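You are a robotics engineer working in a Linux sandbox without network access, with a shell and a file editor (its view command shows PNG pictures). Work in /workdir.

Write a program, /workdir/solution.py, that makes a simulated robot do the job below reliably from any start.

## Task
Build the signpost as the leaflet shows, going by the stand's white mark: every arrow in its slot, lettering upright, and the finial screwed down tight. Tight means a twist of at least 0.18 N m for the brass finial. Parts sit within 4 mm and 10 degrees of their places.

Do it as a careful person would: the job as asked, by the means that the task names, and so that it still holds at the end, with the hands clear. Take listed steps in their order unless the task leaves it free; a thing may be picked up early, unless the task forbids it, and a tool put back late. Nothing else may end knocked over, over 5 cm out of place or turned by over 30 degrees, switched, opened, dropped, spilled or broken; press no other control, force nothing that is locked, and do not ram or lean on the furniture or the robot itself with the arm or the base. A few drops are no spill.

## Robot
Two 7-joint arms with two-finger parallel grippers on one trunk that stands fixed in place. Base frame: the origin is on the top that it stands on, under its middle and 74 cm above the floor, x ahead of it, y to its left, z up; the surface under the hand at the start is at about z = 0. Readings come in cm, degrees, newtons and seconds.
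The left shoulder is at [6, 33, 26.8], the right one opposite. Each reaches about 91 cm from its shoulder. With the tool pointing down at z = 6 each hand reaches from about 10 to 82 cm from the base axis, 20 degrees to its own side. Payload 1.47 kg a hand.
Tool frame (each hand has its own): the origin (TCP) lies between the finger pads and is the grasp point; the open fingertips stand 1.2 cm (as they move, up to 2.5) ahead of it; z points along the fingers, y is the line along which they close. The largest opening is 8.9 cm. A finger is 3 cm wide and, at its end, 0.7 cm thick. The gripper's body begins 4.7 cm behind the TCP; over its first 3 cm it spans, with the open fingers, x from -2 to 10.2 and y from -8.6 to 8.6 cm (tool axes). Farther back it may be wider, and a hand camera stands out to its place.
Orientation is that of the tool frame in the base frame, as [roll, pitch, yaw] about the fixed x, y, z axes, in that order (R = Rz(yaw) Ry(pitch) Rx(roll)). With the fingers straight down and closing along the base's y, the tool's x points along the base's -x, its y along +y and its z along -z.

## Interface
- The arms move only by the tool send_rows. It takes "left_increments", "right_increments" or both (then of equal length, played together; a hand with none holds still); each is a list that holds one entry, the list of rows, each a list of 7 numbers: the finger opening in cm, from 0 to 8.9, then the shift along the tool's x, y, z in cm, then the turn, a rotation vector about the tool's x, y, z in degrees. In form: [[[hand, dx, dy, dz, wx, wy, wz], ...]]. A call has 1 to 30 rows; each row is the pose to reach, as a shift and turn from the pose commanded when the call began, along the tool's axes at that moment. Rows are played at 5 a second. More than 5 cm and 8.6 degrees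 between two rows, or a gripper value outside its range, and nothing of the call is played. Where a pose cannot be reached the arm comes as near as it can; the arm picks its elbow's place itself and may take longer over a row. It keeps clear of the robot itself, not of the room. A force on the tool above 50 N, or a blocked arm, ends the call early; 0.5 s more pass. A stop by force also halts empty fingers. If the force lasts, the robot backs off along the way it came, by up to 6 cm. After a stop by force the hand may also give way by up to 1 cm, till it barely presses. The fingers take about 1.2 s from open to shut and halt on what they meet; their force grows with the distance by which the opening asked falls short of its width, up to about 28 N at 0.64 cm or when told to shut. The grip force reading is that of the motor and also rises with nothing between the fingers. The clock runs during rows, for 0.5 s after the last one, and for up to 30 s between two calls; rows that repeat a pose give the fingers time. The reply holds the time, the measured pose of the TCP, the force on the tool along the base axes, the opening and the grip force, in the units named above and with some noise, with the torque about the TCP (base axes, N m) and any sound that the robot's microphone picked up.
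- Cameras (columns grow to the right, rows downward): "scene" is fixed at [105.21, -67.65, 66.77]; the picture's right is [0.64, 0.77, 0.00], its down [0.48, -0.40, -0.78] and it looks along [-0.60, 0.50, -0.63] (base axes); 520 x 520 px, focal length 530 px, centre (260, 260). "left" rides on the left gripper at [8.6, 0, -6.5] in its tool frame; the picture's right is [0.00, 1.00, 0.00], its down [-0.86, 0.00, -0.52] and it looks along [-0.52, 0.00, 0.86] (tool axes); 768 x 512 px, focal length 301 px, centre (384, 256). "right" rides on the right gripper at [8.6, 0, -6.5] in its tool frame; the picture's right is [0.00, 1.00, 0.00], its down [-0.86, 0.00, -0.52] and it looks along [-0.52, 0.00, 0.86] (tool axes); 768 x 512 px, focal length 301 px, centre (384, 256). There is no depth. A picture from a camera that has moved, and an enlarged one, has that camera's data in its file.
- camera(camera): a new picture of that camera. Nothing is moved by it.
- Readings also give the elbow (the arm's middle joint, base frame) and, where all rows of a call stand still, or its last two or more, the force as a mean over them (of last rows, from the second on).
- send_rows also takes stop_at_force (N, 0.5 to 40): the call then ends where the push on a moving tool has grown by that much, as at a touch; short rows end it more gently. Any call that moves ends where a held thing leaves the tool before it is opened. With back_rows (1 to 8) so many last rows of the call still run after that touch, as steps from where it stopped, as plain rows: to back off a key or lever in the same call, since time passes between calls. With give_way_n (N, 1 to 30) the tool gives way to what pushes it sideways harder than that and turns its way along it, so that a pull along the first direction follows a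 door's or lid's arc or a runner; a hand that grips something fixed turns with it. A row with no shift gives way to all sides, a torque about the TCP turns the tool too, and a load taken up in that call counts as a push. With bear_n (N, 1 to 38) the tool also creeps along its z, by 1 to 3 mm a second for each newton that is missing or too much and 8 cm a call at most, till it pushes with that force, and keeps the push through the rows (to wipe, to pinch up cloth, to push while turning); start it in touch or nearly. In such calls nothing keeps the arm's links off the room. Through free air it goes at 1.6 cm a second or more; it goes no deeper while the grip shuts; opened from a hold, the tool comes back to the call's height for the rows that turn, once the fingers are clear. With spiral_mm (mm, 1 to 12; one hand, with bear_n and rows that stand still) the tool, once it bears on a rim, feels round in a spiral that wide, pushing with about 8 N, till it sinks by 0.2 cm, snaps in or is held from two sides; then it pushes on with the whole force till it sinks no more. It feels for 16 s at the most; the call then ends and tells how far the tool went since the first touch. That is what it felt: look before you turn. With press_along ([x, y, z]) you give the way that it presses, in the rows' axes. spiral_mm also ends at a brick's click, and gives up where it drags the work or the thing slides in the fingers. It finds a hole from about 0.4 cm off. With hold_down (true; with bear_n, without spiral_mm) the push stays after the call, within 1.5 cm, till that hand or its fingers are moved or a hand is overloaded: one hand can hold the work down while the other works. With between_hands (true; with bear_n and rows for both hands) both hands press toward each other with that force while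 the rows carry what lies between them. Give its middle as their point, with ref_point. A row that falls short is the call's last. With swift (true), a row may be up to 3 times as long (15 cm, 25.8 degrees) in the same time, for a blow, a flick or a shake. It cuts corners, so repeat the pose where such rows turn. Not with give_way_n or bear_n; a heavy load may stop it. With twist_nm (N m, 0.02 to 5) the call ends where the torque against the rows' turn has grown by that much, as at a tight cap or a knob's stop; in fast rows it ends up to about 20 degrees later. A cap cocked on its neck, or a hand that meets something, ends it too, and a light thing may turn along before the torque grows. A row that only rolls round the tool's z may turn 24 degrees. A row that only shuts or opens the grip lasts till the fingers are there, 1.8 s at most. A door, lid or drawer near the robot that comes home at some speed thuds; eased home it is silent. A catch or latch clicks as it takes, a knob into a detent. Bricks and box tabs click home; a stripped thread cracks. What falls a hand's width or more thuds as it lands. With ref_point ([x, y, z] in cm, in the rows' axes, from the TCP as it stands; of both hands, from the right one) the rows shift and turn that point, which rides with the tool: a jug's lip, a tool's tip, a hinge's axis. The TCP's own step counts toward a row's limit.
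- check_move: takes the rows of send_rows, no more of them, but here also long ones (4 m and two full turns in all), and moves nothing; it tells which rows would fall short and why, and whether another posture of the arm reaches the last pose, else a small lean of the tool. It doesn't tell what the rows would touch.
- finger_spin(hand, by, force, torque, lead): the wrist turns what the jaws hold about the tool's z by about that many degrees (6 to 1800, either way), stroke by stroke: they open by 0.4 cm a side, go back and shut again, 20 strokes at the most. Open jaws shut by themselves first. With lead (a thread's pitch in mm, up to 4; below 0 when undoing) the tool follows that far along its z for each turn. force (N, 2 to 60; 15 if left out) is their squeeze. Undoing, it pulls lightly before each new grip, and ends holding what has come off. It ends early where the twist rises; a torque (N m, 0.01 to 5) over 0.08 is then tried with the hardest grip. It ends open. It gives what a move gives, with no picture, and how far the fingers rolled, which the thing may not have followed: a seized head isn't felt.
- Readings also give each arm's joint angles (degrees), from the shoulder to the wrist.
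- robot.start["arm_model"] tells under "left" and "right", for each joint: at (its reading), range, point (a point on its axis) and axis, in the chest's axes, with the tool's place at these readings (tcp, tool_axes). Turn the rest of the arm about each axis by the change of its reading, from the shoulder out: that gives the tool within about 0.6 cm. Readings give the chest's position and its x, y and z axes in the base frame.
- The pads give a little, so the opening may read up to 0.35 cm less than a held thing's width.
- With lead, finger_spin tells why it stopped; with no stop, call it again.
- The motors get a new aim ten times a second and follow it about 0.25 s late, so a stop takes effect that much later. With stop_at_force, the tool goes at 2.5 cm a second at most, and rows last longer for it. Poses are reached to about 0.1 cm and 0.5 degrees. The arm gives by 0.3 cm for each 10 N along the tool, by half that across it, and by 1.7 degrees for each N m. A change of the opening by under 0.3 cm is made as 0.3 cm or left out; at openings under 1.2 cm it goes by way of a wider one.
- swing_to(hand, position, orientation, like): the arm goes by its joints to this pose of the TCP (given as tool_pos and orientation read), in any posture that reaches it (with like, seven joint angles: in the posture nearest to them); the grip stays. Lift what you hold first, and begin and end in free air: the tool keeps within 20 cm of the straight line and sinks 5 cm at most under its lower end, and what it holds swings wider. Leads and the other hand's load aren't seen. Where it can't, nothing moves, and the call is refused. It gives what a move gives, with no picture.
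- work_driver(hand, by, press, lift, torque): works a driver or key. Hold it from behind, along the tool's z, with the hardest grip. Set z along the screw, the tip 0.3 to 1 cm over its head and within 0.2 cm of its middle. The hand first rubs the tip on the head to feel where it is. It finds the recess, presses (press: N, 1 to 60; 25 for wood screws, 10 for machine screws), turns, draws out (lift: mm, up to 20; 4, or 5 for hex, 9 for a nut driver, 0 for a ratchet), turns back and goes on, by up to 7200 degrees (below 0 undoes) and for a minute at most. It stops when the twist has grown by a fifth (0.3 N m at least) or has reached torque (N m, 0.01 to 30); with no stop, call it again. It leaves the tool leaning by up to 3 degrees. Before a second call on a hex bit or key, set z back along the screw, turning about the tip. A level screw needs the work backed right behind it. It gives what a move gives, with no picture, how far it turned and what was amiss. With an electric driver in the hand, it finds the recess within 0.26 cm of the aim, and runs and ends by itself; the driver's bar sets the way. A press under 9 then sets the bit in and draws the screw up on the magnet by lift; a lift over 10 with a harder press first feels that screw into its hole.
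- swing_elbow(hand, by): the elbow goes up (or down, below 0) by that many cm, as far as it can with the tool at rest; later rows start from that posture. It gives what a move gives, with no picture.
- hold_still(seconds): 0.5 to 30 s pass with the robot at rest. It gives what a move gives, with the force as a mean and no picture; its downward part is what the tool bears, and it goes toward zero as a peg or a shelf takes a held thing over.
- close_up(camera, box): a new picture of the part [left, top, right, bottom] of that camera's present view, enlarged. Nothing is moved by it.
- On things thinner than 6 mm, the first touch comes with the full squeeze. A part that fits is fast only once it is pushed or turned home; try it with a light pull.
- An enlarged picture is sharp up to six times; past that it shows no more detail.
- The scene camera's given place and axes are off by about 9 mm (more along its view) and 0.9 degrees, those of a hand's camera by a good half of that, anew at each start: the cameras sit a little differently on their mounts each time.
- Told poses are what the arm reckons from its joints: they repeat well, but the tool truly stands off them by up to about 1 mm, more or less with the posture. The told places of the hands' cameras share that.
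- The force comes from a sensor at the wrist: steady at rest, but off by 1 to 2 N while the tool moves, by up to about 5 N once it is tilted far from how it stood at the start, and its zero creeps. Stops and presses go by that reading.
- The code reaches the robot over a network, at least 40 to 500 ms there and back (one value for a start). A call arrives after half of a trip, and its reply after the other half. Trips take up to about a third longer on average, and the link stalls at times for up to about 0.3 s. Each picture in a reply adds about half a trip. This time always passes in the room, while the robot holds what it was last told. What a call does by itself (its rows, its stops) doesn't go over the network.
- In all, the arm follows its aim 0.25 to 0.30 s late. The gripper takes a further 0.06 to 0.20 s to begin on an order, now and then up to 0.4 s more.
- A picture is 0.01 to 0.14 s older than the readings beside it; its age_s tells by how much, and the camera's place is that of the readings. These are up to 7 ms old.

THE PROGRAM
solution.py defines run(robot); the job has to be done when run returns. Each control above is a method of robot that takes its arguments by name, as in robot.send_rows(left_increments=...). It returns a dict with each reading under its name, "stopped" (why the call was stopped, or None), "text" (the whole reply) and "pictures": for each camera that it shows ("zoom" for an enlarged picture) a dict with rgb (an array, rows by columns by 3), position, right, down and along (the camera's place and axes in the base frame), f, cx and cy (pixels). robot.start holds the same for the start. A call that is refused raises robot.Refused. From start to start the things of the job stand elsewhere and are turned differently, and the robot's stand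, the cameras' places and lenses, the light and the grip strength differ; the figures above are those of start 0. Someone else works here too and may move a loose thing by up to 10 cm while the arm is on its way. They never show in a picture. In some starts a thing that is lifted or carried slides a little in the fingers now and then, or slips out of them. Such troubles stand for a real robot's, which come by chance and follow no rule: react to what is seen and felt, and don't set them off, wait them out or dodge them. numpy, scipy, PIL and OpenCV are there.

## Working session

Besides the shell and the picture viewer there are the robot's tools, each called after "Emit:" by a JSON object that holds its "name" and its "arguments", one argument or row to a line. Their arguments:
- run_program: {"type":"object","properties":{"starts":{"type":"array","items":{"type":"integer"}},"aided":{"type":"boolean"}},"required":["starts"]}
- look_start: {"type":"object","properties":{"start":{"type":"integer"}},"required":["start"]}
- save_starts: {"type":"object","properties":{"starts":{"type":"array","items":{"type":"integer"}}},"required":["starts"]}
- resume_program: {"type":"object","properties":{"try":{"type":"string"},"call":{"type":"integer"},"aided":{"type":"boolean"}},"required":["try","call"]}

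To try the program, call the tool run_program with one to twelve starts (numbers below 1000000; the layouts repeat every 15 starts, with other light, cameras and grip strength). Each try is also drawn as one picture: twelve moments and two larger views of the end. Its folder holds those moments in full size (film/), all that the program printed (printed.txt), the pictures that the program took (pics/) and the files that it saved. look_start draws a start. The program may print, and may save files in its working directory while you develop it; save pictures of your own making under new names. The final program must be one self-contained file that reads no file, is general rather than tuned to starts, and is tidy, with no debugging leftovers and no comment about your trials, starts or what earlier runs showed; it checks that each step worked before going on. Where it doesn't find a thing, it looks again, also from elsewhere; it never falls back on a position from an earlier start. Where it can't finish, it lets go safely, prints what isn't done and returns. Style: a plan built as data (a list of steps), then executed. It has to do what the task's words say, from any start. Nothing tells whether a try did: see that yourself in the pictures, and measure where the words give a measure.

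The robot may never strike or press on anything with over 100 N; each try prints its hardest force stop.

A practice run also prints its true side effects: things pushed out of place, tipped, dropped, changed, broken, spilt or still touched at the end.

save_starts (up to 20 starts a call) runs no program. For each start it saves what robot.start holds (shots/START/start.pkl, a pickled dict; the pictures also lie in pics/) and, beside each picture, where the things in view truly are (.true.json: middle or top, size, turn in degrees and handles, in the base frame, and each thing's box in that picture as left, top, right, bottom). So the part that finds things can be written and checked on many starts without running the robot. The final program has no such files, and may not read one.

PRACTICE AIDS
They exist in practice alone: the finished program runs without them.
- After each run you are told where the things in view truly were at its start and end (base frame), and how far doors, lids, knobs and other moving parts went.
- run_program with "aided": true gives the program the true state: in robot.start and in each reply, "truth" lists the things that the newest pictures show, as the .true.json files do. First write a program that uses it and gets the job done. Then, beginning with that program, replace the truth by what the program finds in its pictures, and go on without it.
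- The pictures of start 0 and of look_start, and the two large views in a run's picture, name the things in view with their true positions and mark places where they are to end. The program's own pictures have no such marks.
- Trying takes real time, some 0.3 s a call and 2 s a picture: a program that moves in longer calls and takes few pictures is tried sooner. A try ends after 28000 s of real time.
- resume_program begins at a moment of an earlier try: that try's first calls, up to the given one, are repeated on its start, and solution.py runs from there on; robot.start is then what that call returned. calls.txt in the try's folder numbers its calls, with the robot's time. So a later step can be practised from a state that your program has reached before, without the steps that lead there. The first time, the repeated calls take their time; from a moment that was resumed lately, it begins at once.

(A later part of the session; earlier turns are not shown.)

```bash
cd /workdir && cat dev/src/45_search.py dev/src/48_lettering.py dev/src/50_scene.py
```

```text
# ---------------------------------------------------------------- finding things in pictures

PARTS = ("block", "arrow", "roof", "collar", "finial")
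# How each kind can lie: its turn from upright, the turn about the vertical after which it looks the same,
# and the step in which that turn is tried.
LYING = {
    "stand": [(turn(), 360, 6)],
    "board": [(turn(), 180, 1.5)],
    "block": [(turn(), 90, 9), (turn(x=180), 90, 9), (turn(x=90), 360, 9)],
    "arrow": [(turn(), 360, 6), (turn(x=90), 360, 6)],
    "roof": [(turn(), 0, 20), (turn(x=180), 0, 20)],
    "collar": [(turn(), 90, 11.25), (turn(x=90), 180, 11.25)],
    "finial": [(turn(), 0, 20), (turn(y=84), 360, 15)],
}


def lowest(kind, pose):
    """The height of a thing's lowest point."""
    return apply(pose, SHAPES[kind].hull)[:, 2].min()


def resting(kind, attitude, height=0.0):
    """The pose in which a thing with that attitude stands at that height."""
    return shift(z=height - lowest(kind, attitude)) @ attitude


def rests(kind, attitude, period, step, tipped):
    """Yields how a thing may rest: its pose, the turns to try, and how far outside a board it may then be."""
    yaws = np.arange(0, period or 1, step)
    yield resting(kind, attitude), yaws, (0.5, np.inf)
    if kind in PARTS:
        yield resting(kind, attitude, BOARD_TOP), yaws, (-np.inf, 0.8)
    for tip, way in itertools.product((12, 23) if tipped else (), np.arange(0, period or 1, 45)):
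        tipping = turn(z=way) @ turn(y=tip) @ turn(z=-way)
        yield resting(kind, tipping @ attitude), np.arange(0, 360, step), (-1.0, 5.0)


def unexplained(view, boards, solids):
    """A mask of the pixels that show neither one of the solids nor the edge of a board."""
    mask = np.ones(view.size[::-1], np.int8)
    for part in [*solids, *view.blinds, *view.load]:
        pixels, depth = view.project(skin([part], 8.0))
        if (depth > 1).any():
            shadow = cv2.convexHull(np.int32(pixels[depth > 1]))
            cv2.polylines(cv2.fillConvexPoly(mask, shadow, 0), [shadow], True, 0, 4)
    for pose in boards:
        _, pixels, normals, scale = view.outline(SHAPES["board"], pose)
        for pixel, run in zip(pixels, normals[:, ::-1] * [0.5, -0.5] / scale[:, None]):
            cv2.line(mask, np.int32(pixel - run), np.int32(pixel + run), 0, 5)
    return mask


class EdgeSpace:
    """Where the views agree on level edges of unknown things: a map for each height and direction."""

    RISE, LAYERS = 0.6, 12

    def __init__(self, views, cell, boards=(), solids=()):
        self.cell, self.frame = cell, turn(z=heading(views[0].pose[:3, 0]))
        spots = apply(inv(self.frame), np.concatenate([view.footprint() for view in views]))
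        self.frame = self.frame @ shift(*spots.min(0)[:2])
        size = tuple(int(side / cell) for side in np.ptp(spots, axis=0)[:2])
        masks = [unexplained(view, boards, solids) for view in views]
        middles = [view.footprint().mean(0) * [1, 1, 0] for view in views]
        edges = [edge_maps(view, cell * view.f / view.project(middle)[1]) * mask
                 for view, middle, mask in zip(views, middles, masks)]
        self.maps = np.array([self.layer(k * self.RISE, size, zip(views, middles, masks, edges))
                              for k in range(self.LAYERS)])
        table = np.ones(size[::-1], np.uint8)
        for pose in boards:
            cv2.fillConvexPoly(table, self.shadow("board", pose), 0)
        self.outside = (away(table == 0) - away(table == 1)) * cell

    def layer(self, height, size, pictures):
        maps, seen = np.zeros((8, *size[::-1]), np.float32), 0.5
        for view, middle, mask, edges in pictures:
            spots = apply(inv(self.frame), middle) + [[0, 0, height], [5, 0, height], [5, 5, height], [0, 5, height]]
            pixels = view.project(apply(self.frame, spots))[0]
            warp = cv2.getPerspectiveTransform(np.float32(pixels), np.float32(spots[:, :2] / self.cell))
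            for way in range(8):
                run = level(22.5 * way)[:2] @ (pixels[[1, 3]] - pixels[0])
                maps[way] += cv2.warpPerspective(np.int16(edges[round(heading(run) / 22.5 + 4) % 8]), warp, size)
            seen = seen + cv2.warpPerspective(np.uint8(mask), warp, size)
        return np.int16(maps / np.maximum(seen, 2.0))

    def shadow(self, kind, pose):
        """The cells under a thing."""
        cells = apply(inv(self.frame) @ pose, SHAPES[kind].hull)[:, :2] / self.cell
        return cv2.convexHull(np.int32(np.round(cells)))

    def peaks(self, kind, lying, tipped, count):
        """Yields the poses at which the outline of a thing that lies so meets the edges best."""
        best, which, poses = np.zeros(self.outside.shape, np.int16), np.zeros(self.outside.shape, np.int16), []
        for rest, yaws, (least, most) in rests(kind, *lying, tipped):
            points, tangents = SHAPES[kind].outline(apply(inv(rest), 300 * UP))
            points, tangents = apply(rest, points), tangents @ rest[:3, :3].T
            keep = np.flatnonzero((abs(tangents[:, 2]) < 0.8) & (points[:, 2] < (self.LAYERS - 0.5) * self.RISE))
            keep = keep[np.linspace(0, len(keep) - 1, 64).astype(int)]
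            rim = int(norm(points[keep, :2], axis=1).max() / self.cell) + 2
            allowed = ((self.outside >= least) & (self.outside <= most))[rim:-rim, rim:-rim]
            left, top, columns, rows = cv2.boundingRect(np.uint8(allowed))
            allowed = allowed[top:top + rows, left:left + columns]
            window = np.s_[top + rim:top + rim + rows, left + rim:left + rim + columns]
            for yaw in yaws:
                cells = np.round(apply(turn(z=yaw), points[keep]) / [self.cell, self.cell, self.RISE]).astype(int)
                ways = np.round((heading(tangents[keep].T) + yaw) / 22.5).astype(int) % 8
                score = np.zeros(allowed.shape, np.int16)
                for (x, y, layer), way in zip((cells + [left + rim, top + rim, 0]).tolist(), ways.tolist()):
                    score += self.maps[layer, way, y:y + rows, x:x + columns]
                better = (score > best[window]) & allowed
                best[window][better], which[window][better] = score[better], len(poses)
                poses.append(turn(z=yaw) @ rest)
        for _ in range(count):
            y, x = np.unravel_index(np.argmax(best), best.shape)
            if best[y, x] < 64 * 12:
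                return
            pose = self.frame @ shift(x * self.cell, y * self.cell) @ poses[which[y, x]]
            yield pose
            cv2.fillConvexPoly(best, self.shadow(kind, pose), 0)


def refine(kind, pose, views, others):
    """Fits a thing from a rough pose, and from those that are easily taken for it."""
    shape, starts = SHAPES[kind], [pose]
    if kind not in PARTS:
        return fit(shape, pose, views, others, slack=(2, 2, 0.05, 0.05, 0.05, 4), reaches=(0.6, 0.4, 0.3, 0.2))
    if kind == "arrow":
        starts = [pose @ shift(slide) @ turn(z=flip) for slide in (0, -0.5, 0.5, -1.1, 1.1) for flip in (0, 180)]
    if kind in ("roof", "finial"):
        starts = [shift(z=rise) @ pose for rise in (0, -0.5, 0.5)]
    best = Fit(pose, 0.0, 0, None)
    for count, start in enumerate(starts):
        found = fit(shape, start, views, others, (1, 1, 1, 15, 15, 15), (0.4, 0.3, 0.2, 0.12))
        best = found if found.score > best.score else best
        if count and not 0.33 < best.score < 0.82:
            break
    return laid_flat(kind, best, views, others)


def laid_flat(kind, found, views, others):
    """The fit of a part that lies flat on the table or a board, if the pictures bear that out as well."""
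    axis = np.argmax(np.abs(found.pose[2, :3]))
    lean = np.cross(found.pose[:3, axis] * np.sign(found.pose[2, axis]), UP)
    angle = np.degrees(np.arcsin(min(norm(lean), 1.0)))
    if (axis < 2 if kind == "finial" else angle > 16):
        return found
    pose = shift(*found.pose[:3, 3]) @ turn(*unit(lean + 1e-12) * angle)
    pose[:3, :3] = pose[:3, :3] @ found.pose[:3, :3]
    pose = resting(kind, pose, BOARD_TOP * (lowest(kind, pose) > BOARD_TOP / 2))
    slack = np.r_[[1.0] * 3, [0.15] * 3]
    slack[[axis, axis + 3]] = 0.05, 10
    flat = fit(SHAPES[kind], pose, views, others, slack, (0.3, 0.2, 0.12))
    return flat if flat.score > found.score - (0.15 if angle < 8 or kind == "finial" else 0.04) else found


def calibrate(arm, views, stand, others=()):
    """Finds from views of the stand how the hand's camera sits on its mount.

    Returns the stand's pose, or None if the views don't agree.
    """
    arm.mount = np.eye(4)
    prior = np.diag(1 / np.square([0.7] * 6 + [9, 9, 0.07, 0.04, 0.04, 9]))
    for radius in (2.2, 0.6, 0.2, 0.2):
        tilt = to_step(inv(shift(*stand[:2, 3]) @ turn(z=heading(stand[:3, 0]))) @ stand)
        sightings = []
        for view in views:
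            found = align(SHAPES["stand"], stand, [view], radius, others, slack=(2, 2, 1.5, 1, 1, 3))
            if found.score > 0.4:
                swing = carry(inv(stand) @ view.pose)
                trust = inv(found.doubt + swing * np.repeat([0.03, 0.04], 3) ** 2 @ swing.T)
                sightings.append((np.c_[-swing, np.eye(6)], to_step(inv(stand) @ found.pose), trust))
        misses = np.zeros(len(sightings))
        for _ in range(5):
            weight, wanted = prior, -prior @ np.r_[to_step(arm.mount), tilt]
            for (slopes, offset, trust), miss in zip(sightings, misses):
                pull = slopes.T @ trust / (1 + miss / 8)
                weight, wanted = weight + pull @ slopes, wanted + pull @ offset
            step = np.linalg.solve(weight, wanted)
            misses = np.array([(slopes @ step - offset) @ trust @ (slopes @ step - offset)
                               for slopes, offset, trust in sightings])
        arm.mount, stand = arm.mount @ from_step(step[:6]), stand @ from_step(step[6:])
    if (misses < 30).sum() >= len(views) - 1:
        return stand
    arm.mount = None
    return None


def find_leaflet(views, near):
    """Looks for the leaflet about a place; the first view faces it."""
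    shape, offsets, rough = SHAPES["leaflet"], grid(26, 0.9), []
    for yaw in heading(views[0].pose[:3, 3] - near) + np.arange(-36, 37, 3):
        pose = shift(*near[:2]) @ turn(z=yaw)
        scores = sweep(shape, pose, views[:1], offsets, 1.0, most=140)
        for _ in range(2):
            best = offsets[np.argmax(scores)]
            rough.append((scores.max(), shift(*best) @ pose))
            scores[norm(offsets - best, axis=1) < 3] = -np.inf
    rough.sort(key=lambda entry: -entry[0])
    fits = [fit(shape, pose, views, slack=(2, 2, 0.1, 0.1, 0.1, 3), reaches=(1.2, 0.8, 0.5, 0.3))
            for _, pose in rough[:8]]
    return max(fits, key=lambda found: found.score)
# ---------------------------------------------------------------- telling the arrows apart

# Each arrow's word, and its paint as the logarithms of its red, green and blue over those of a board.
ARROWS = {
    "yellow": ("HENS", (0.41, 0.47, -0.16)), "blue": ("POND", (-0.92, -0.33, 0.58)),
    "red": ("BARN", (0.17, -0.47, -0.15)), "orange": ("GATE", (0.38, 0.01, -0.2)),
    "green": ("WOODS", (-0.78, -0.04, -0.19)), "white": ("HOME", (0.32, 0.51, 0.86)),
    "purple": ("HERBS", (-0.4, -0.52, 0.45)), "pink": ("ROSES", (0.4, 0.22, 0.73)),
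    "black": ("BEES", (-0.93, -0.74, -0.36)),
}


def paint(pose, half, views, others):
    """The logarithms of the usual colour on the upper face of a box."""
    axis = np.argmax(np.abs(pose[2, :3]))
    spots = np.stack(np.meshgrid(*[np.linspace(-0.65, 0.65, 7)] * 3), -1).reshape(-1, 3)
    spots[:, axis] = np.sign(pose[2, axis])
    spots = apply(pose, np.unique(spots, axis=0) * half)
    colours = [sample(view.rgb, view.project(spots)[0][None])[0][view.sees(spots, others)] for view in views]
    return np.log(np.median(np.concatenate([[[128] * 3], *colours]), axis=0) + 8)


def ink(picture):
    """The lettering in a picture of a plain face, cut to its extent and brought to a standard size and contrast."""
    grey = cv2.GaussianBlur(np.float32(picture.sum(2)), (0, 0), 1)
    grey *= np.sign(grey[8:-8].mean() - np.median(np.c_[grey[8:-8, :4], grey[8:-8, -4:]]))
    grey -= np.percentile(grey, 12, axis=1, keepdims=True)
    marked = grey > 0.45 * np.percentile(grey, 97)
    rows, columns = (np.flatnonzero(marked.mean(axis) > 0.06) for axis in (1, 0))
    if len(rows) < 5 or len(columns) < 20:
        return np.zeros((20, 80))
    word = cv2.resize(grey[rows[0]:rows[-1] + 1, columns[0]:columns[-1] + 1], (80, 20), interpolation=cv2.INTER_AREA)
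    word = cv2.GaussianBlur(word, (0, 0), 1.3)
    return unit(word - word.mean())


@lru_cache(maxsize=None)
def printed(word):
    sheet = np.zeros((60, 220, 3), np.uint8)
    return ink(cv2.putText(sheet, word, (15, 45), cv2.FONT_HERSHEY_SIMPLEX, 1.4, (255, 255, 255), 5).astype(float))


def face_picture(pose, view, others):
    """An arrow's lettered face as it would look from straight ahead, or None if the view shows it poorly."""
    sight = apply(inv(pose), view.pose[:3, 3])
    side = np.sign(sight[1])
    along, up = np.meshgrid(-0.1 - side * np.linspace(-3.4, 3.4, 136), np.linspace(1.0, -1.0, 40))
    spots = apply(pose, np.stack([along, 0 * up + 0.6 * side, up], -1))
    if view.f * abs(sight[1]) / (sight @ sight) < 7 or not view.sees(spots[::4, ::8].reshape(-1, 3), others).all():
        return None
    return sample(view.rgb, view.project(spots)[0]).astype(float)


def uprightness(word, pose, views, others):
    """How much better an arrow's faces show the word the right way up than upside down."""
    pictures = [face_picture(pose, view, others) for view in views]
    marks = [ink(picture) for picture in pictures if picture is not None]
    return sum(np.sum((mark - mark[::-1, ::-1]) * printed(word)) for mark in marks)
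# ---------------------------------------------------------------- what is on the table

COUNTS = {"board": 2, "block": 4, "arrow": 9, "roof": 1, "collar": 1, "finial": 1}
# The rounds of a search: which kinds, how many of their ways to lie, whether tipped too, and the score asked.
SEARCHES = [(["board"], 1, False, 0.45), (PARTS[:4], 1, False, 0.68), (PARTS, 3, False, 0.68),
            (PARTS, 3, True, 0.6), (PARTS, 3, True, 0.42)]


@dataclass(eq=False)
class Thing:
    kind: str
    pose: np.ndarray
    sure: bool = True           # whether its pose is beyond doubt, an arrow's top and bottom included
    colour: str = ""
    seat: np.ndarray = None     # its pose in the stand's frame, once it is on the stand

    def __str__(self):
        return f"{self.colour} {self.kind}".strip()

    @property
    def shape(self):
        return SHAPES[self.kind]

    @property
    def at(self):
        return self.pose[:3, 3]


class Scene:
    """The things as they were last seen."""

    def __init__(self):
        self.things = []
        self.mirages = []       # what looked like a part, but was none when seen closely

    def all(self, *kinds):
        return [thing for thing in self.things if thing.kind in kinds]

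    def loose(self, *kinds):
        return [thing for thing in self.all(*kinds) if thing.seat is None]

    @property
    def stand(self):
        return next(iter(self.all("stand")), None)

    def put_stand(self, pose):
        self.stand.pose = pose
        for thing in self.things:
            if thing.seat is not None:
                thing.pose = pose @ thing.seat

    def bulk(self, *but):
        """The room that is taken, as boxes."""
        return TRUNK + [part for thing in self.things if thing not in but
                        for part in moved(thing.pose, thing.shape.bulk)]

    def tall(self, *but):
        """The boxes that an arm's links might meet."""
        return [part for part in self.bulk(*but) if corners([part])[:, 2].max() > 6.5]

    def blinds(self, pose, *but):
        """The boxes that may hide a thing at that pose."""
        near = [thing for thing in self.things if thing not in but and
                (thing.kind in ("stand", "board", "leaflet") or norm(thing.at - pose[:3, 3]) < 14 + thing.at[2])]
        return TRUNK[:2] + [part for thing in near for part in moved(thing.pose, thing.shape.bulk)]

    def lacking(self, kind):
        return COUNTS[kind] - len(self.all(kind))

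    def fits_in(self, kind, pose):
        """Whether a thing could be there, with all the others where they are."""
        if any(mirage.kind == kind and norm(mirage.at - pose[:3, 3]) < 1.5 for mirage in self.mirages):
            return False
        inner = apply(pose, 0.7 * SHAPES[kind].hull)
        inner = np.r_[inner, (inner + pose[:3, 3]) / 2, [pose[:3, 3]]]
        return inner[:, 2].min() > -0.1 and distances(inner, self.bulk()).min() > -0.1

    def confirm(self, thing, views, radius=0.5):
        """Fits a thing that was seen before; returns the fit."""
        others = self.blinds(thing.pose, thing)
        if thing.kind not in PARTS:
            return align(thing.shape, thing.pose, views, radius, others, slack=(0.3, 0.3, 0.05, 0.05, 0.05, 0.5),
                         reaches=(0.4, 0.3, 0.2, 0.12))
        found = align(thing.shape, thing.pose, views, radius, others, slack=(0.3, 0.3, 0.3, 3, 3, 3))
        return found if thing.seat is not None else laid_flat(thing.kind, found, views, others)

    def discover(self, views):
        """Searches the views for the things that are lacking, the plainly lying ones first."""
        for kinds, ways, tipped, enough in SEARCHES:
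            kinds, boards = [kind for kind in kinds if self.lacking(kind)], self.all("board")
            if not kinds:
                continue
            space = EdgeSpace(views, 0.3, [board.pose for board in boards], self.bulk(*boards))
            candidates = [(kind, refine(kind, pose, views, self.blinds(pose)))
                          for kind in kinds for lying in LYING[kind][:ways]
                          for pose in space.peaks(kind, lying, tipped, self.lacking(kind) + len(self.mirages) + 2)]
            for kind, found in sorted(candidates, key=lambda candidate: -candidate[1].score):
                if found.score > enough and self.lacking(kind) and self.fits_in(kind, found.pose):
                    plain = kind != "arrow" and found.score > 0.72 and slant(found.pose) < 1
                    self.things.append(Thing(kind, found.pose, sure=plain or kind == "board"))

    def name_arrows(self, views):
        """Gives the arrows that have no colour yet those that are left over."""
        arrows = [arrow for arrow in self.all("arrow") if not arrow.colour]
        colours = [colour for colour in ARROWS if all(arrow.colour != colour for arrow in self.all("arrow"))]
        wood = np.mean([paint(*moved(board.pose, board.shape.bulk)[0], views, self.bulk(board))
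                        for board in self.all("board")], axis=0)
        paints = [paint(arrow.pose, (4.7, 0.6, 1.3), views, self.blinds(arrow.pose, arrow)) - wood for arrow in arrows]
        gaps = np.array([[norm(seen - ARROWS[colour][1]) for colour in colours] for seen in paints])
        for row, column in zip(*linear_sum_assignment(gaps)) if arrows else ():
            arrows[row].colour = colours[column]

    def settle(self, thing, views):
        """Makes sure of a part from close views; an arrow's word tells its top from its bottom."""
        others = self.blinds(thing.pose, thing)
        found = refine(thing.kind, thing.pose, views, others)
        if found.score < 0.58:
            return
        thing.pose, thing.sure = found.pose, True
        if thing.kind == "arrow":
            margin = uprightness(ARROWS[thing.colour][0], thing.pose, views, others)
            thing.pose, thing.sure = thing.pose @ turn(x=180 * (margin < 0)), abs(margin) > 0.3
```

```bash
cd /workdir && cat dev/src/60_planner.py dev/src/65_plan.py
```

```text
# ---------------------------------------------------------------- choosing grasps and ways

SAFE = 28.5                 # above this height the hand is clear of everything on the table
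SPARE = 0.9                 # how much wider than a thing the fingers open
PAD_HALF, PAD_LENGTH = 1.5, 3.6
WOUND_BACK = 105            # how far the wrist is turned back before it starts the finial on its thread
# For each kind: the zone that the pads may press on, the least area of it to cover, and the attitudes in
# which the fingers come down on it and close along y.
GRIP_ZONES = {
    "arrow": (box((-3.7, 3.4), (-0.6, 0.6), (-1.3, 1.3)), 0.8,
              [turn(z=yaw) @ turn(x=roll) for yaw in (0, 180) for roll in (0, 90, 180, 270)]),
    "block": (box((-2.5, 2.5), (-2.5, 2.5), (-1.7, 1.7)), 2.5, [turn(), turn(y=180)]),
    "collar": (box((-1.5, 1.5), (-1.5, 1.5), (-2.0, 2.0)), 2.0, [turn()]),
    "roof": (box((-0.8, 0.8), (-2.9, 2.9), (-0.7, 0.2)), 0.75, [turn(), turn(y=180)]),
    "finial": (box((-0.5, 0.5), (-1.32, 1.32), (-0.13, 0.87)), 0.93, [turn(), turn(y=84), turn(y=-84)]),
}
# The turns that leave each kind as it is.
SYMMETRIES = {
    "arrow": [turn()],
    "block": [turn(z=yaw) for yaw in range(0, 360, 90)],
    "collar": [turn(z=yaw) @ turn(x=roll) for yaw in range(0, 360, 90) for roll in (0, 180)],
    "roof": [turn(z=yaw) for yaw in range(0, 360, 15)],
    "finial": [turn(z=yaw) for yaw in range(0, 360, 15)],
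}
# How each kind may be set down for a new grasp: its attitude, the turns to try, and what that costs.
STAGINGS = {
    "arrow": [(turn(), range(0, 360, 30), 4), (turn(y=-90), range(0, 360, 30), 6),
              (turn(x=90), range(0, 360, 60), 4), (turn(x=-90), range(0, 360, 60), 4)],
    "block": [(turn(), (0, 30, 60), 4), (turn(y=90), range(0, 360, 45), 4)],
    "collar": [(turn(), (0, 30, 60), 4)],
    "roof": [(turn(), (0,), 4), (turn(y=90), range(0, 360, 45), 8)],
    "finial": [(turn(), (0,), 4)],
}


@dataclass
class Grasps:
    """Ways to hold a thing: the tool's poses in its frame, its width there, and how poor each hold is."""
    tools: np.ndarray
    widths: np.ndarray
    costs: np.ndarray


@lru_cache(maxsize=None)
def grasps(kind):
    zone, least, attitudes = GRIP_ZONES[kind]
    found, surface = [], skin(SHAPES[kind].bulk, 1.0)
    for attitude in attitudes:
        rest = resting(kind, attitude)
        middle, half = rest @ zone[0], zone[1]
        across = np.argmax(np.abs(middle[1, :3]))
        width = round(2 * half[across], 2)
        lines = [[0.0] if axis == across else np.arange(0.05 - h, h, 0.1) for axis, h in enumerate(half)]
        face = apply(middle, np.stack(np.meshgrid(*lines), -1).reshape(-1, 3))
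        tip, stride = finger_tip(width), 0.3 + 0.13 * half[0]
        work = apply(rest, [-4.5 * (kind == "arrow"), 0, 0])
        for lean, gap, along in itertools.product(np.arange(-75, 53, 7.5), (0.2, 0.35, 0.9, 1.6), range(-5, 6)):
            height = gap + PAD_HALF * abs(np.sin(np.radians(lean)))
            tool = shift(along * stride, 0, height) @ downward(0, lean) @ shift(z=-tip)
            x, _, z = apply(inv(tool), face).T
            patch = face[(np.abs(x) < PAD_HALF) & (z < tip) & (z > tip - PAD_LENGTH)]
            if 0.01 * len(patch) < least:
                continue
            if distances(apply(inv(tool) @ rest, surface), hand_boxes(width + SPARE)[4:]).min() > 0.3:
                spread = np.sqrt(patch.var(0).sum())
                found.append((inv(rest) @ tool, width, 1.5 / spread + 0.25 * abs(patch[:, 0].mean() - work[0])))
    tools, widths, costs = map(np.array, zip(*found))
    return Grasps(tools, widths, costs - costs.min())


class Relief:
    """The height of everything on the table, widened by each of some margins."""

    CELL, CORNER, SIZE = 0.15, np.array([-45.0, -100.0]), np.array([1050, 1200])
    MARGINS = (0.15, 0.3, 0.6, 1.2)

    def __init__(self, boxes):
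        self.heights = np.zeros(self.SIZE, np.float32)
        for part in boxes:
            ends = self.cells(corners([part]))
            rows, columns = (slice(low, high + 1) for low, high in zip(ends.min(0), ends.max(0)))
            enter, leave = crossing(self.spots(np.mgrid[rows, columns], 200), -UP, *part)
            self.heights[rows, columns] = np.maximum(self.heights[rows, columns], (enter < leave) * (200 - enter))
        self.layers = [self.widened(self.heights, margin) + margin for margin in self.MARGINS]

    def cells(self, points):
        return np.clip(((points[..., :2] - self.CORNER) / self.CELL).astype(int), 0, self.SIZE - 1)

    def spots(self, cells, height):
        x, y = (self.CORNER[axis] + (cells[axis] + 0.5) * self.CELL for axis in (0, 1))
        return np.stack([x, y, 0 * x + height], -1)

    def widened(self, heights, margin):
        return cv2.dilate(heights, cv2.getStructuringElement(cv2.MORPH_ELLIPSE, (2 * round(margin / self.CELL) + 1,) * 2))

    def margins(self, poses, points):
        """For each of the poses, how many of the margins the points keep."""
        points = points @ np.swapaxes(poses[:, :3, :3], 1, 2) + poses[:, None, :3, 3]
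        cells = self.cells(points) @ [self.SIZE[1], 1]
        return sum((points[..., 2] >= layer.ravel()[cells]).all(1) for layer in self.layers)

    def crowding(self, tools, width):
        """What it costs that the hand, open and shut, comes near to other things at each of its poses."""
        fingers, body = np.array([np.inf, 2.0, 0.1, 0, 0]), np.array([np.inf, np.inf, 3.0, 0.7, 0])
        wide, shut = hand_boxes(width + SPARE), hand_boxes(width)
        ends = np.r_[skin(wide[:4], 0.4), skin(shut[:4:2], 0.6)]
        costs = np.zeros(len(tools))
        for points, prices, share in ((corners(wide[:4]), fingers, 1e-3), (corners(wide[4:]), body, 1e-3),
                                      (ends, fingers, 1), (skin(wide[4:], 1.1), body, 1)):
            live = np.flatnonzero(costs < np.inf)
            for batch in np.array_split(live, len(live) // 100 + 1):
                costs[batch] += share * prices[self.margins(tools[batch], points)]
        return costs


@dataclass
class Route:
    """A way between the free air and a pose of the tool: the high pose, its posture, and the poses below it."""
    high: np.ndarray
    joints: np.ndarray
    above: np.ndarray
    near: np.ndarray
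    tool: np.ndarray


@dataclass
class Place:
    """Where a thing is or may be put, and what each grasp costs there: by arm, symmetry and grasp."""
    pose: np.ndarray
    tools: np.ndarray
    costs: np.ndarray
    price: float = 0.0

    def strike(self, arm, tool):
        """Rules out the poses of an arm's tool that are like this one."""
        turned = np.abs(self.tools[..., :3, :3] - tool[:3, :3]).max((-1, -2))
        self.costs[arm, (norm(self.tools[..., :3, 3] - tool[:3, 3], axis=-1) < 1.6) & (turned < 0.08)] = np.inf


@dataclass
class Leg:
    """One carry of a thing: by which arm and route it is taken, how wide it is there, and where it is set down."""
    arm: Arm
    route: Route
    width: float
    stage: np.ndarray           # None if it goes to its seat


class Planner:
    """Plans how the arms can take one thing somewhere, with everything else where it is."""

    def __init__(self, arms, scene, thing, barred):
        self.arms, self.scene, self.thing, self.barred = arms, scene, thing, barred
        self.room = scene.tall(thing)
        bases = [part for arm in arms for part in moved(shift(*arm.pivots[0, :2]), disc(9, 0, 3) + disc(6.5, 0, 34))]
        self.relief = Relief(scene.bulk(thing) + bases)
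        self.routes = {}

    def place(self, pose, holds, price=0.0, seat=False):
        kind = self.thing.kind
        tools = (pose @ np.array(SYMMETRIES[kind]))[:, None] @ holds.tools
        leans = np.degrees(np.arccos(np.clip(-tools[..., 2, 2], -1, 1)))
        costs = np.where((leans < 78) & (np.abs(tools[..., 2, 1]) < 0.6), (leans / 60) ** 2, np.inf)
        costs += 6 * np.abs(tools[..., 2, 1])
        if seat and kind == "arrow":
            sight = tools[..., :3, :3] @ CAMERA_AT + tools[..., :3, 3] - apply(pose, [-4.5, 0, 0])
            costs += 2 * np.arccos(sight[..., 2] / norm(sight, axis=-1)) + np.where(holds.widths > 2, np.inf, 0)
        strains = np.array([arm.strain(tools) for arm in self.arms])
        if seat and kind == "finial":
            costs[(leans > 6) | (norm(tools[..., :2, 3] - pose[:2, 3], axis=-1) > 0.25)] = np.inf
            strains += [2 - 2 * tools[..., :3, 0] @ level(heading(pose[:3, 3] - arm.pivots[1]) + WOUND_BACK)
                        for arm in self.arms]
        for width in set(holds.widths):
            live = (costs + strains.min(0) < np.inf) & (holds.widths == width)
            costs[live] += self.relief.crowding(tools[live], width)
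        place = Place(pose, tools, costs + strains, price)
        for arm, tool in self.barred:
            place.strike(self.arms.index(arm), tool)
        return place

    def route(self, arm, tool, width, hold):
        """A way up from a pose of the tool with the thing in the fingers, or None."""
        near = shift(*3.5 * unit(UP - tool[2, 1] * tool[:3, 1])) @ tool
        above = shift(z=5) @ near
        points = np.r_[skin(hand_boxes(width + SPARE), 1.1), apply(hold, skin(self.thing.shape.bulk, 1.0))]
        rise = max(SAFE - apply(above, points)[:, 2].min(), 0)
        inward = unit((arm.pivots[1] - tool[:3, 3]) * [1, 1, 0])
        for joints in arm.postures(tool):
            joints = arm.follow([tool, near, above], joints, self.room)
            for pull in (0, 8, 16, -8, 26) if joints is not None else ():
                path = np.array([shift(*share * (pull * inward + rise * UP)) @ above
                                 for share in np.linspace(0, 1, 21)[1:]])
                if pull and self.relief.margins(path, points).min() < 3:
                    continue
                upper = arm.follow(path[3::4], joints, self.room)
                if upper is not None:
                    return Route(path[-1], upper, above, near, tool)
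        return None

    def confirm(self, place, holds, arm, grasp):
        """The route for the best way to use a grasp at a place; if there is none, poses like it are struck out."""
        tool = place.tools[np.argmin(place.costs[arm, :, grasp]), grasp]
        key = arm, tool.round(2).tobytes()
        if key not in self.routes:
            self.routes[key] = self.route(self.arms[arm], tool, holds.widths[grasp], inv(holds.tools[grasp]))
        if self.routes[key] is None:
            place.strike(arm, tool)
        return self.routes[key]

    def chain(self, start, stages, goal, holds):
        """The cost and the first leg of the cheapest way from the start, by way of two stages at most."""
        places = [start, *stages, goal]
        prices = np.array([np.inf] + [stage.price for stage in stages] + [np.inf])
        effort = np.array([arm.reluctance for arm in self.arms])[:, None] + holds.costs
        ease = np.array([place.costs.min(1).ravel() for place in places])
        while True:
            carrying, onto, tables = ease[-1], np.full(ease.shape[1], len(places) - 1), []
            for _ in range(3 if stages else 1):
                totals = ease + carrying + effort.ravel()
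                tables.append((totals.min(1), totals.argmin(1), onto))
                totals = ease + (tables[-1][0] + prices)[:, None]
                carrying, onto = totals.min(0), totals.argmin(0)
            depth = int(np.argmin([table[0][0] for table in tables]))
            if tables[depth][0][0] == np.inf:
                return np.inf, None
            at, stops = 0, []
            for _, choices, onto in tables[depth::-1]:
                stops += [(at, choices[at]), (onto[choices[at]], choices[at])]
                at = stops[-1][0]
            routes = []
            for at, choice in stops:
                routes.append(self.confirm(places[at], holds, *divmod(choice, len(holds.costs))))
                if routes[-1] is None:
                    ease[at] = places[at].costs.min(1).ravel()
                    break
            else:
                arm, grasp = divmod(stops[0][1], len(holds.costs))
                stage = places[stops[1][0]].pose if depth else None
                return tables[depth][0][0], Leg(self.arms[arm], routes[0], holds.widths[grasp], stage)

    def free_spots(self, count):
        """Level places between the boards, the stand and the leaflet, as far as can be from other things."""
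        relief, ground = self.relief, self.scene.all("board", "stand", "leaflet")
        known = np.zeros(relief.SIZE, np.uint8)
        rim = relief.cells(np.concatenate([apply(thing.pose, thing.shape.hull) for thing in ground]))
        cv2.fillConvexPoly(known, cv2.convexHull(np.int32(rim[:, ::-1])), 1)
        spots = relief.spots(np.indices(relief.SIZE), relief.heights)
        on_board = np.abs(relief.heights - BOARD_TOP) < 0.1
        flat = np.maximum(away(~on_board), away((relief.heights > 0.1) | (known == 0))) * relief.CELL > 5.2
        room = np.minimum(away(relief.heights > BOARD_TOP + 0.3), 0.6 * away(relief.heights > 8)) * relief.CELL
        stretch = np.abs(norm(spots[..., :2] - self.arms[0].pivots[1, :2], axis=-1) - 46)
        merit = np.where(flat, np.minimum(room, 12) - 0.2 * stretch, -np.inf)
        for _ in range(count):
            best = np.unravel_index(np.argmax(merit), merit.shape)
            if merit[best] > -np.inf:
                yield spots[best]
            merit[norm(spots - spots[best], axis=-1) < 14] = -np.inf

    def stagings(self):
        """The poses in which the thing may be set down, each with its price."""
        kind = self.thing.kind
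        return [(shift(*spot) @ turn(z=yaw) @ resting(kind, attitude), price + 0.2 * rank)
                for rank, spot in enumerate(self.free_spots(2))
                for attitude, yaws, price in STAGINGS[kind] for yaw in yaws]

    def next_leg(self, seat):
        """The first carry on the thing's way to its seat, or None."""
        holds = grasps(self.thing.kind)
        start, goal = self.place(self.thing.pose, holds), self.place(seat, holds, seat=True)
        cost, leg = self.chain(start, [], goal, holds)
        if cost > 9 and start.costs.min() < np.inf:
            cost, leg = self.chain(start, [self.place(pose, holds, price) for pose, price in self.stagings()], goal, holds)
        self.cost = cost
        return leg

    def way_down(self, arm, poses):
        """The route that takes the thing in the arm's fingers to the best of the poses, or None."""
        holds = Grasps(inv(arm.hold)[None], np.array([arm.span]), np.zeros(1))
        places, index = [self.place(pose, holds) for pose in poses], self.arms.index(arm)
        while True:
            place = min(places, key=lambda place: place.costs[index].min())
            if place.costs[index].min() == np.inf:
                return None
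            route = self.confirm(place, holds, index, 0)
            if route:
                return route
# ---------------------------------------------------------------- the plan

@dataclass
class Step:
    """A part and its place: the height of its middle and, for an arrow, its way from the mark (anticlockwise)."""
    kind: str
    height: float
    colour: str = ""
    way: float = 0.0

    def __str__(self):
        return f"{self.name} at {self.height:.1f} cm"

    @property
    def name(self):
        return f"{self.colour} {self.kind}".strip()

    @property
    def seat(self):
        """The part's pose in the stand's frame."""
        return turn(z=self.way) @ shift(ARROW_OUT * (self.kind == "arrow"), 0, self.height)

    @property
    def lead(self):
        """The point of the part that goes in first, in its own frame."""
        return np.array([-4.5 * (self.kind == "arrow"), 0, lowest(self.kind, turn())])

    @property
    def entry(self):
        """How far above its seat the part enters its slot or meets what goes through it."""
        if self.kind == "arrow":
            return BLOCK_HEIGHT / 2 - SLOT_FLOOR
        return (STUD_TOP if self.kind in ("roof", "finial") else POST_TOP) - self.height - self.lead[2]

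    @property
    def block_height(self):
        """For an arrow, the height of its block's middle."""
        return self.height + self.lead[2] - SLOT_FLOOR


# The leaflet's tiers from the bottom up: each is a block with these arrows.
TIERS = [{"yellow": 0, "blue": -90, "red": 90}, {"orange": -90, "green": 180},
         {"white": 0, "purple": 90}, {"pink": -90, "black": 90}]


def make_plan():
    plan, top = [Step("collar", FOOT_TOP + COLLAR_HEIGHT / 2)], FOOT_TOP + COLLAR_HEIGHT
    for arrows in TIERS:
        middle, top = top + BLOCK_HEIGHT / 2, top + BLOCK_HEIGHT
        plan += [Step("block", middle)]
        plan += [Step("arrow", middle + SLOT_FLOOR + 1.3, colour, way) for colour, way in arrows.items()]
    return plan + [Step("roof", top + 0.7), Step("finial", top + 1.4 + 1.65)]
```

```bash
cd /workdir && cat dev/src/70_worker.py dev/src/80_handler.py
```

```text
# ---------------------------------------------------------------- getting about and looking

PARKING = {"left": shift(28, 52, 42) @ downward(0), "right": shift(32, -53, 45) @ downward(0)}
# Where the camera stands to look the table over, and where it looks; and how both shift for a second look.
SURVEY = [((26, 20, 48), (23, 9, 0)), ((46, 1, 50), (41.5, -9.5, 0)), ((65, -22.5, 46), (62, -31, 0)),
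          ((56.5, -45, 50), (61.5, -32, 0)), ((38, -26, 52), (43, -13, 0)), ((18, -3, 50), (21, 7, 0))]
SURVEY_SHIFTS = [(0, 0, 0), (7, -7, -3), (-2, 7, 6)]
LEAFLET_VIEW = np.array([(60, -31, 46), (40, -54, 13)])
# How the camera stands to the stand while its mount is measured: its way, its tilt, and how far aside it aims.
STAND_VIEWS = [(100, 14, 0), (10, -12, 17), (10, 30, 0), (10, 14, -19), (-80, 14, 0), (-160, 22, 0)]


class Worker:
    """Moves the arms about above the table and keeps the scene up to date."""

    def __init__(self, robot):
        readings = dict(robot.start)
        self.right, self.left = self.arms = [Arm(robot, name, readings) for name in ("right", "left")]
        for arm, other in itertools.permutations(self.arms):
            arm.neighbour = other.bulk(next(other.postures(PARKING[other.name])))
        self.scene = Scene()

    def travel(self, arm, pose, joints):
        """Swings the arm between high poses, by neutral postures where the way is not free; tells if it got there."""
        tall, hand = self.scene.tall(arm.load), np.r_[skin(hand_boxes(round(arm.opening)), 2.5), arm.outline()]
        floor = 22 if self.scene.all("leaflet") else SAFE

        def leeway(start, end):
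            least = 0.0
            for between in np.linspace(start, end, int(np.abs(end - start).max() / 7) + 3)[1:-1]:
                tool, pivots, _ = arm.forward(between)
                points = apply(tool, hand)
                least = min(least, ELBOW_ROOM + 1.5 - pivots[3] @ BEHIND, points[:, 2].min() - floor,
                            distances(points, tall).min() - 3, arm.leeway(between, tall))
            return least

        roll = (arm.joints[6] + joints[6]) / 2
        neutral = [np.array([angle, -10, 0, 92, 0, 102, roll]) for angle in (20, 45, -5, 62, -30)]
        ways, refusals = [], 0
        for vias in itertools.chain([()], zip(neutral), itertools.permutations(neutral[1:], 2)):
            stops = [arm.joints, *vias, joints]
            ways.append((min(map(leeway, stops, stops[1:])), vias))
            if ways[-1][0] > -0.3:
                if arm.swing_by(vias, pose, joints):
                    return True
                refusals += 1
                if refusals == 2:
                    return False
        room, vias = max(ways, key=lambda way: way[0] - 0.3 * len(way[1]))
        return room > -3 and arm.swing_by(vias, pose, joints)

    def park(self, arm):
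        pose = PARKING[arm.name]
        if apart(arm.aim, pose)[0] > 1 and not self.travel(arm, pose, next(arm.postures(pose))):
            raise Trouble(f"the {arm.name} arm finds no way to its parking place")

    def ready(self, arm):
        """Gets the other arm out of the way, and this one's camera measured."""
        self.park(self.left if arm is self.right else self.right)
        if arm.mount is None and self.scene.stand:
            middle = self.scene.stand.at + 10 * UP
            views = [self.look(arm, middle + 38 * (turn(z=yaw) @ turn(y=tilt))[:3, 2], middle, 36, yaw, aside)
                     for yaw, tilt, aside in np.add(STAND_VIEWS, [heading(middle - arm.pivots[1]), 0, 0])]
            pose = calibrate(arm, views, self.scene.stand.pose, self.scene.blinds(shift(*middle), self.scene.stand))
            if pose is None:
                raise Astray("the views of the stand don't agree")
            self.scene.put_stand(pose)

    def aim_camera(self, arm, eye, target, yaw):
        """Brings the camera to the eye, looking at the target, with the hand high; tells whether it could."""
        tall = self.scene.tall(arm.load)
        for twist in (0, 30, -30, 60, -60, 100, -100, 140, -140, 180):
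            pose = facing(eye, target, yaw + twist)
            hand = apply(pose, arm.outline())
            pose = shift(z=max(SAFE - hand[:, 2].min(), 0)) @ pose
            if norm(hand[:, :2], axis=1).min() > 8 and arm.strain(pose) < np.inf:
                for joints in arm.postures(pose):
                    if arm.leeway(joints, tall) > 1:
                        return self.travel(arm, pose, joints)
        return False

    def look(self, arm, eye, target, width, yaw, aside=0.0):
        """A view of the target from the eye, or from as near to it as the arm gets; the camera may aim aside."""
        inward = unit((arm.pivots[1] - eye) * [1, 1, 0])
        if any(self.aim_camera(arm, eye + pull * inward, target + aside * level(yaw + 90), yaw)
               for pull in (0, 5, 10, 16, 23, -8)):
            return arm.picture(target, width)
        raise Trouble(f"the {arm.name} camera can't be brought to look at {target.round()}")

    def close_views(self, thing, earlier):
        """Two new slanting views of a part from different sides, the first one on its lettering if it has any."""
        arm, views, blinds = self.right, [], self.scene.blinds(thing.pose, thing)
        surface = apply(thing.pose, thing.shape.points)
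        eyes = [thing.at + 39 * UP + reach * level(way) for way in range(0, 360, 30) for reach in (14, 26, 40)]

        def merit(eye):
            way = unit(eye - thing.at)
            worth = -4 * hidden(surface, eye, blinds).mean() - norm((eye - arm.aim[:3, 3])[:2]) / 150
            worth -= sum(norm(eye - view.pose[:3, 3]) < 8 for view in earlier)
            if views:
                return worth + min(norm(way - unit(views[0].pose[:3, 3] - thing.at)), 0.7)
            return worth + 2 * min(abs(way @ thing.pose[:3, 1]), 0.65) * (thing.kind == "arrow") + 0.5 * way[2]

        for _ in range(2):
            if any(self.aim_camera(arm, eye, thing.at, heading(eye - thing.at))
                   for eye in sorted(eyes, key=merit, reverse=True)):
                views.append(arm.picture(thing.at, 30))
        return views

    def examine(self, views):
        """Looks closely at the parts that are in doubt, and forgets those that prove to be none."""
        scene, close = self.scene, []
        scene.name_arrows(views)
        for thing in sorted(scene.all(*PARTS), key=lambda thing: thing.at[1] - thing.at[0]):
            for attempt in range(3):
                if attempt and not thing.sure:
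                    close += self.close_views(thing, close)
                showing = [view for view in close if view.sees(apply(thing.pose, thing.shape.hull)).all()]
                if not thing.sure and len(showing) > 1:
                    scene.settle(thing, showing)
            if not thing.sure:
                scene.things.remove(thing)
                scene.mirages.append(thing)

    def find_stand(self, views):
        scene = self.scene
        found = scene.confirm(scene.stand, views) if scene.stand else None
        if found and found.score > 0.6:
            return scene.put_stand(found.pose)
        rough = next(EdgeSpace(views, 0.45).peaks("stand", LYING["stand"][0], False, 1), None)
        if rough is None:
            raise Astray("the stand is not to be seen")
        scene.things += [] if scene.stand else [Thing("stand", rough)]
        scene.put_stand(rough)
        if self.right.mount is not None:
            scene.put_stand(scene.confirm(scene.stand, views, 1.0).pose)

    def survey(self):
        """Looks the table over, and again from elsewhere, till every thing is found."""
        arm, scene = self.right, self.scene
        self.park(self.left)
        if not arm.load:
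            arm.set_grip(WIDE)
        for offset in np.array(SURVEY_SHIFTS):
            views = [self.look(arm, eye + offset, target + offset * [1, 1, 0], 78, 45) for eye, target in SURVEY]
            self.find_stand(views)
            facing_leaflet = self.look(arm, *LEAFLET_VIEW, 72, 45)
            self.ready(arm)
            for thing in scene.loose("leaflet", "board", *PARTS):
                if thing not in (self.left.load, arm.load):
                    found = scene.confirm(thing, [facing_leaflet, *views])
                    thing.pose = found.pose
                    if found.score < 0.55:
                        scene.things.remove(thing)
            if not scene.all("leaflet"):
                scene.things.append(Thing("leaflet", find_leaflet([facing_leaflet, *views], LEAFLET_VIEW[1]).pose))
            scene.mirages = []
            for _ in range(3):
                mirages = len(scene.mirages)
                scene.discover(views)
                self.examine(views)
                if len(scene.mirages) == mirages:
                    break
            if not any(map(scene.lacking, COUNTS)):
                return
# ---------------------------------------------------------------- taking parts up and setting them down

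GUARD = {"stop_at_force": 7}                        # among the things, every move ends at a touch
FEEL = {"stop_at_force": 3, "stride": 0.12}         # a slow move that is meant to touch
HOVER = 0.5                                         # how far above its place a part is lined up
# How far a part may move in the tool's frame as the fingers shut on it, and when it slides between them.
SHUTTING = (0.01, 0.08, 0.01, 0.4, 0.1, 0.4)
SLIDING = (0.4, 0.01, 0.4, 0.1, 6.0, 0.1)


def in_hand(hold, deviations):
    """The covariance of a held thing's pose in its own axes, from deviations in the tool's axes."""
    return carry(inv(hold)) * np.square(deviations) @ carry(inv(hold)).T


class Handler(Worker):
    """Grasps, carries and releases parts, and checks each of these."""

    def __init__(self, robot):
        super().__init__(robot)
        self.barred = []        # the arms and tool poses that have failed

    def planner(self, thing):
        return Planner(self.arms, self.scene, thing, self.barred)

    def check_scene(self, view):
        """Makes sure that the things in a view are still where they were."""
        scene = self.scene
        for thing in scene.loose("stand", *PARTS):
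            if thing is not view.arm.load:
                found = scene.confirm(thing, [view], 0.8 if thing is scene.stand else 0.3)
                if found.count > 50 and found.score < 0.55:
                    log("LOW", thing, thing.at, round(found.score, 2), found.count)
                if found.count > 50 and found.score < 0.4:
                    raise Astray(f"the {thing} is not where it was")
                if thing is scene.stand and found.count > 80 and found.score > 0.65:
                    log("stand", round(found.score, 2), found.count, to_step(inv(thing.pose) @ found.pose))
                    scene.put_stand(found.pose)

    def check_hold(self, arm, view=None):
        """Measures how the load sits in the fingers."""
        thing, (hold, doubt) = arm.load, arm.taken
        if not arm.grips_load:
            raise Astray(f"the {thing} is no longer in the fingers")
        view = view or arm.picture(arm.load_pose[:3, 3], 13)
        view.load = []
        found = fit(thing.shape, arm.pose @ hold, [view], slack=doubt, reaches=(0.2, 0.12, 0.08, 0.06))
        slack, reaches = doubt + in_hand(hold, SLIDING), (0.4, 0.25, 0.15, 0.1, 0.06)
        slid = fit(thing.shape, arm.pose @ hold, [view], slack=slack, reaches=reaches)
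        for x, z, tilt in itertools.product((0, -0.6, 0.6), (0, 0.5, -0.5, 1.0), (0, -12, 12)):
            if max(found.score, slid.score) > 0.68:
                break
            start = arm.pose @ shift(x, 0, z + 1) @ turn(y=tilt) @ shift(z=-1) @ hold
            other = fit(thing.shape, start, [view], slack=slack, reaches=reaches)
            slid = other if other.score > slid.score + 0.03 else slid
        log("hold", thing, round(found.score, 2), found.count, to_step(inv(arm.pose) @ found.pose @ inv(hold)),
            "loose", round(slid.score, 2), to_step(inv(arm.pose) @ slid.pose @ inv(hold)))
        if slid.score > found.score + 0.12:
            log("SLID")
            found = slid
            arm.taken = inv(arm.pose) @ found.pose, found.doubt + in_hand(hold, SHUTTING)
        arm.hold = inv(arm.pose) @ found.pose
        view.load = moved(found.pose, thing.shape.bulk)

    def approach(self, arm, route):
        """Brings the hand to the high end of a route that it can follow."""
        if not self.travel(arm, route.high, route.joints) or not arm.can_go(route.above, route.near, route.tool):
            self.barred.append((arm, route.tool))
            raise Unreachable(f"the {arm.name} arm can't get to {route.tool[:3, 3].round()}")
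        arm.route = route

    def rise(self, arm):
        """Draws the hand straight up, and on into the free air by the way that it came."""
        low = apply(arm.aim, arm.outline())[:, 2].min()
        if not self.scene.stand and low < SAFE + 9:
            arm.go(shift(z=SAFE + 10 - low) @ arm.aim, **GUARD)
        elif arm.route and low < SAFE - 1:
            arm.go(shift(z=max(arm.route.above[2, 3] - arm.aim[2, 3], 0)) @ arm.aim, arm.route.high, **GUARD)
        arm.route = None

    def fetch(self, thing, leg):
        """Takes a part up, after a last close look at it."""
        arm, route = leg.arm, leg.route
        grasp = inv(thing.pose) @ route.tool
        arm.set_grip(WIDE)
        self.approach(arm, route)
        views = [arm.picture(thing.at, 60)]
        self.check_scene(views[0])
        arm.set_grip(leg.width + SPARE)
        self.barred.append((arm, route.tool))
        arm.go(route.above, **GUARD)
        views.append(arm.picture(thing.at, 16))
        found = self.scene.confirm(thing, views)
        log("sight", thing, round(found.score, 2), found.count, to_step(inv(thing.pose) @ found.pose))
        if found.score < 0.5:
            raise Astray(f"the {thing} is not where it was")
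        thing.pose = found.pose
        tool = thing.pose @ grasp
        near = tool @ inv(route.tool) @ route.near
        arm.go(near, tool, **GUARD)
        arm.set_grip(0)
        arm.hold, arm.span = inv(arm.pose) @ thing.pose, leg.width
        log("grip", arm.opening, leg.width, arm.reading("grasp_force"))
        if not arm.grips_load:
            arm.set_grip(leg.width + SPARE)
            raise Astray(f"the fingers missed the {thing}")
        self.barred.pop()
        arm.load, arm.taken = thing, (arm.hold, found.doubt + in_hand(arm.hold, SHUTTING))
        arm.go(near, route.above, route.high, stride=2)
        self.check_hold(arm)

    def let_go(self, arm):
        """Opens the fingers, draws the hand up, and returns the fit of the part as it has come to rest."""
        thing, thing.pose = arm.load, arm.load_pose
        arm.set_grip(arm.span + SPARE)
        arm.load = None
        arm.go(shift(z=arm.route.above[2, 3] - arm.aim[2, 3]) @ arm.aim, **GUARD)
        found = self.scene.confirm(thing, [arm.picture(thing.at, 16)], 0.3)
        log("left", thing, round(found.score, 2), found.count, to_step(inv(thing.pose) @ found.pose))
        self.rise(arm)
        return found

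    def set_down(self, arm, poses):
        """Sets the load down on the table or a board, in the best of the poses."""
        thing = arm.load
        route = self.planner(thing).way_down(arm, poses)
        if route is None:
            raise Trouble(f"there is no way to set the {thing} down")
        pose = route.tool @ arm.hold
        self.approach(arm, route)
        self.check_scene(arm.picture(pose[:3, 3], 60))
        arm.go(route.above, route.near, **GUARD)
        self.check_hold(arm)
        arm.go(shift(z=HOVER) @ pose @ inv(arm.hold), **GUARD)
        if not arm.move(shift(z=-HOVER - 0.6) @ arm.aim, **FEEL):
            raise Astray(f"the {thing} finds nothing to stand on")
        found = self.let_go(arm)
        if found.score < 0.5:
            raise Astray(f"the {thing} did not stay as it was set down")
        thing.pose = found.pose

    def put_aside(self, arm):
        self.set_down(arm, [pose for pose, _ in self.planner(arm.load).stagings()])
```

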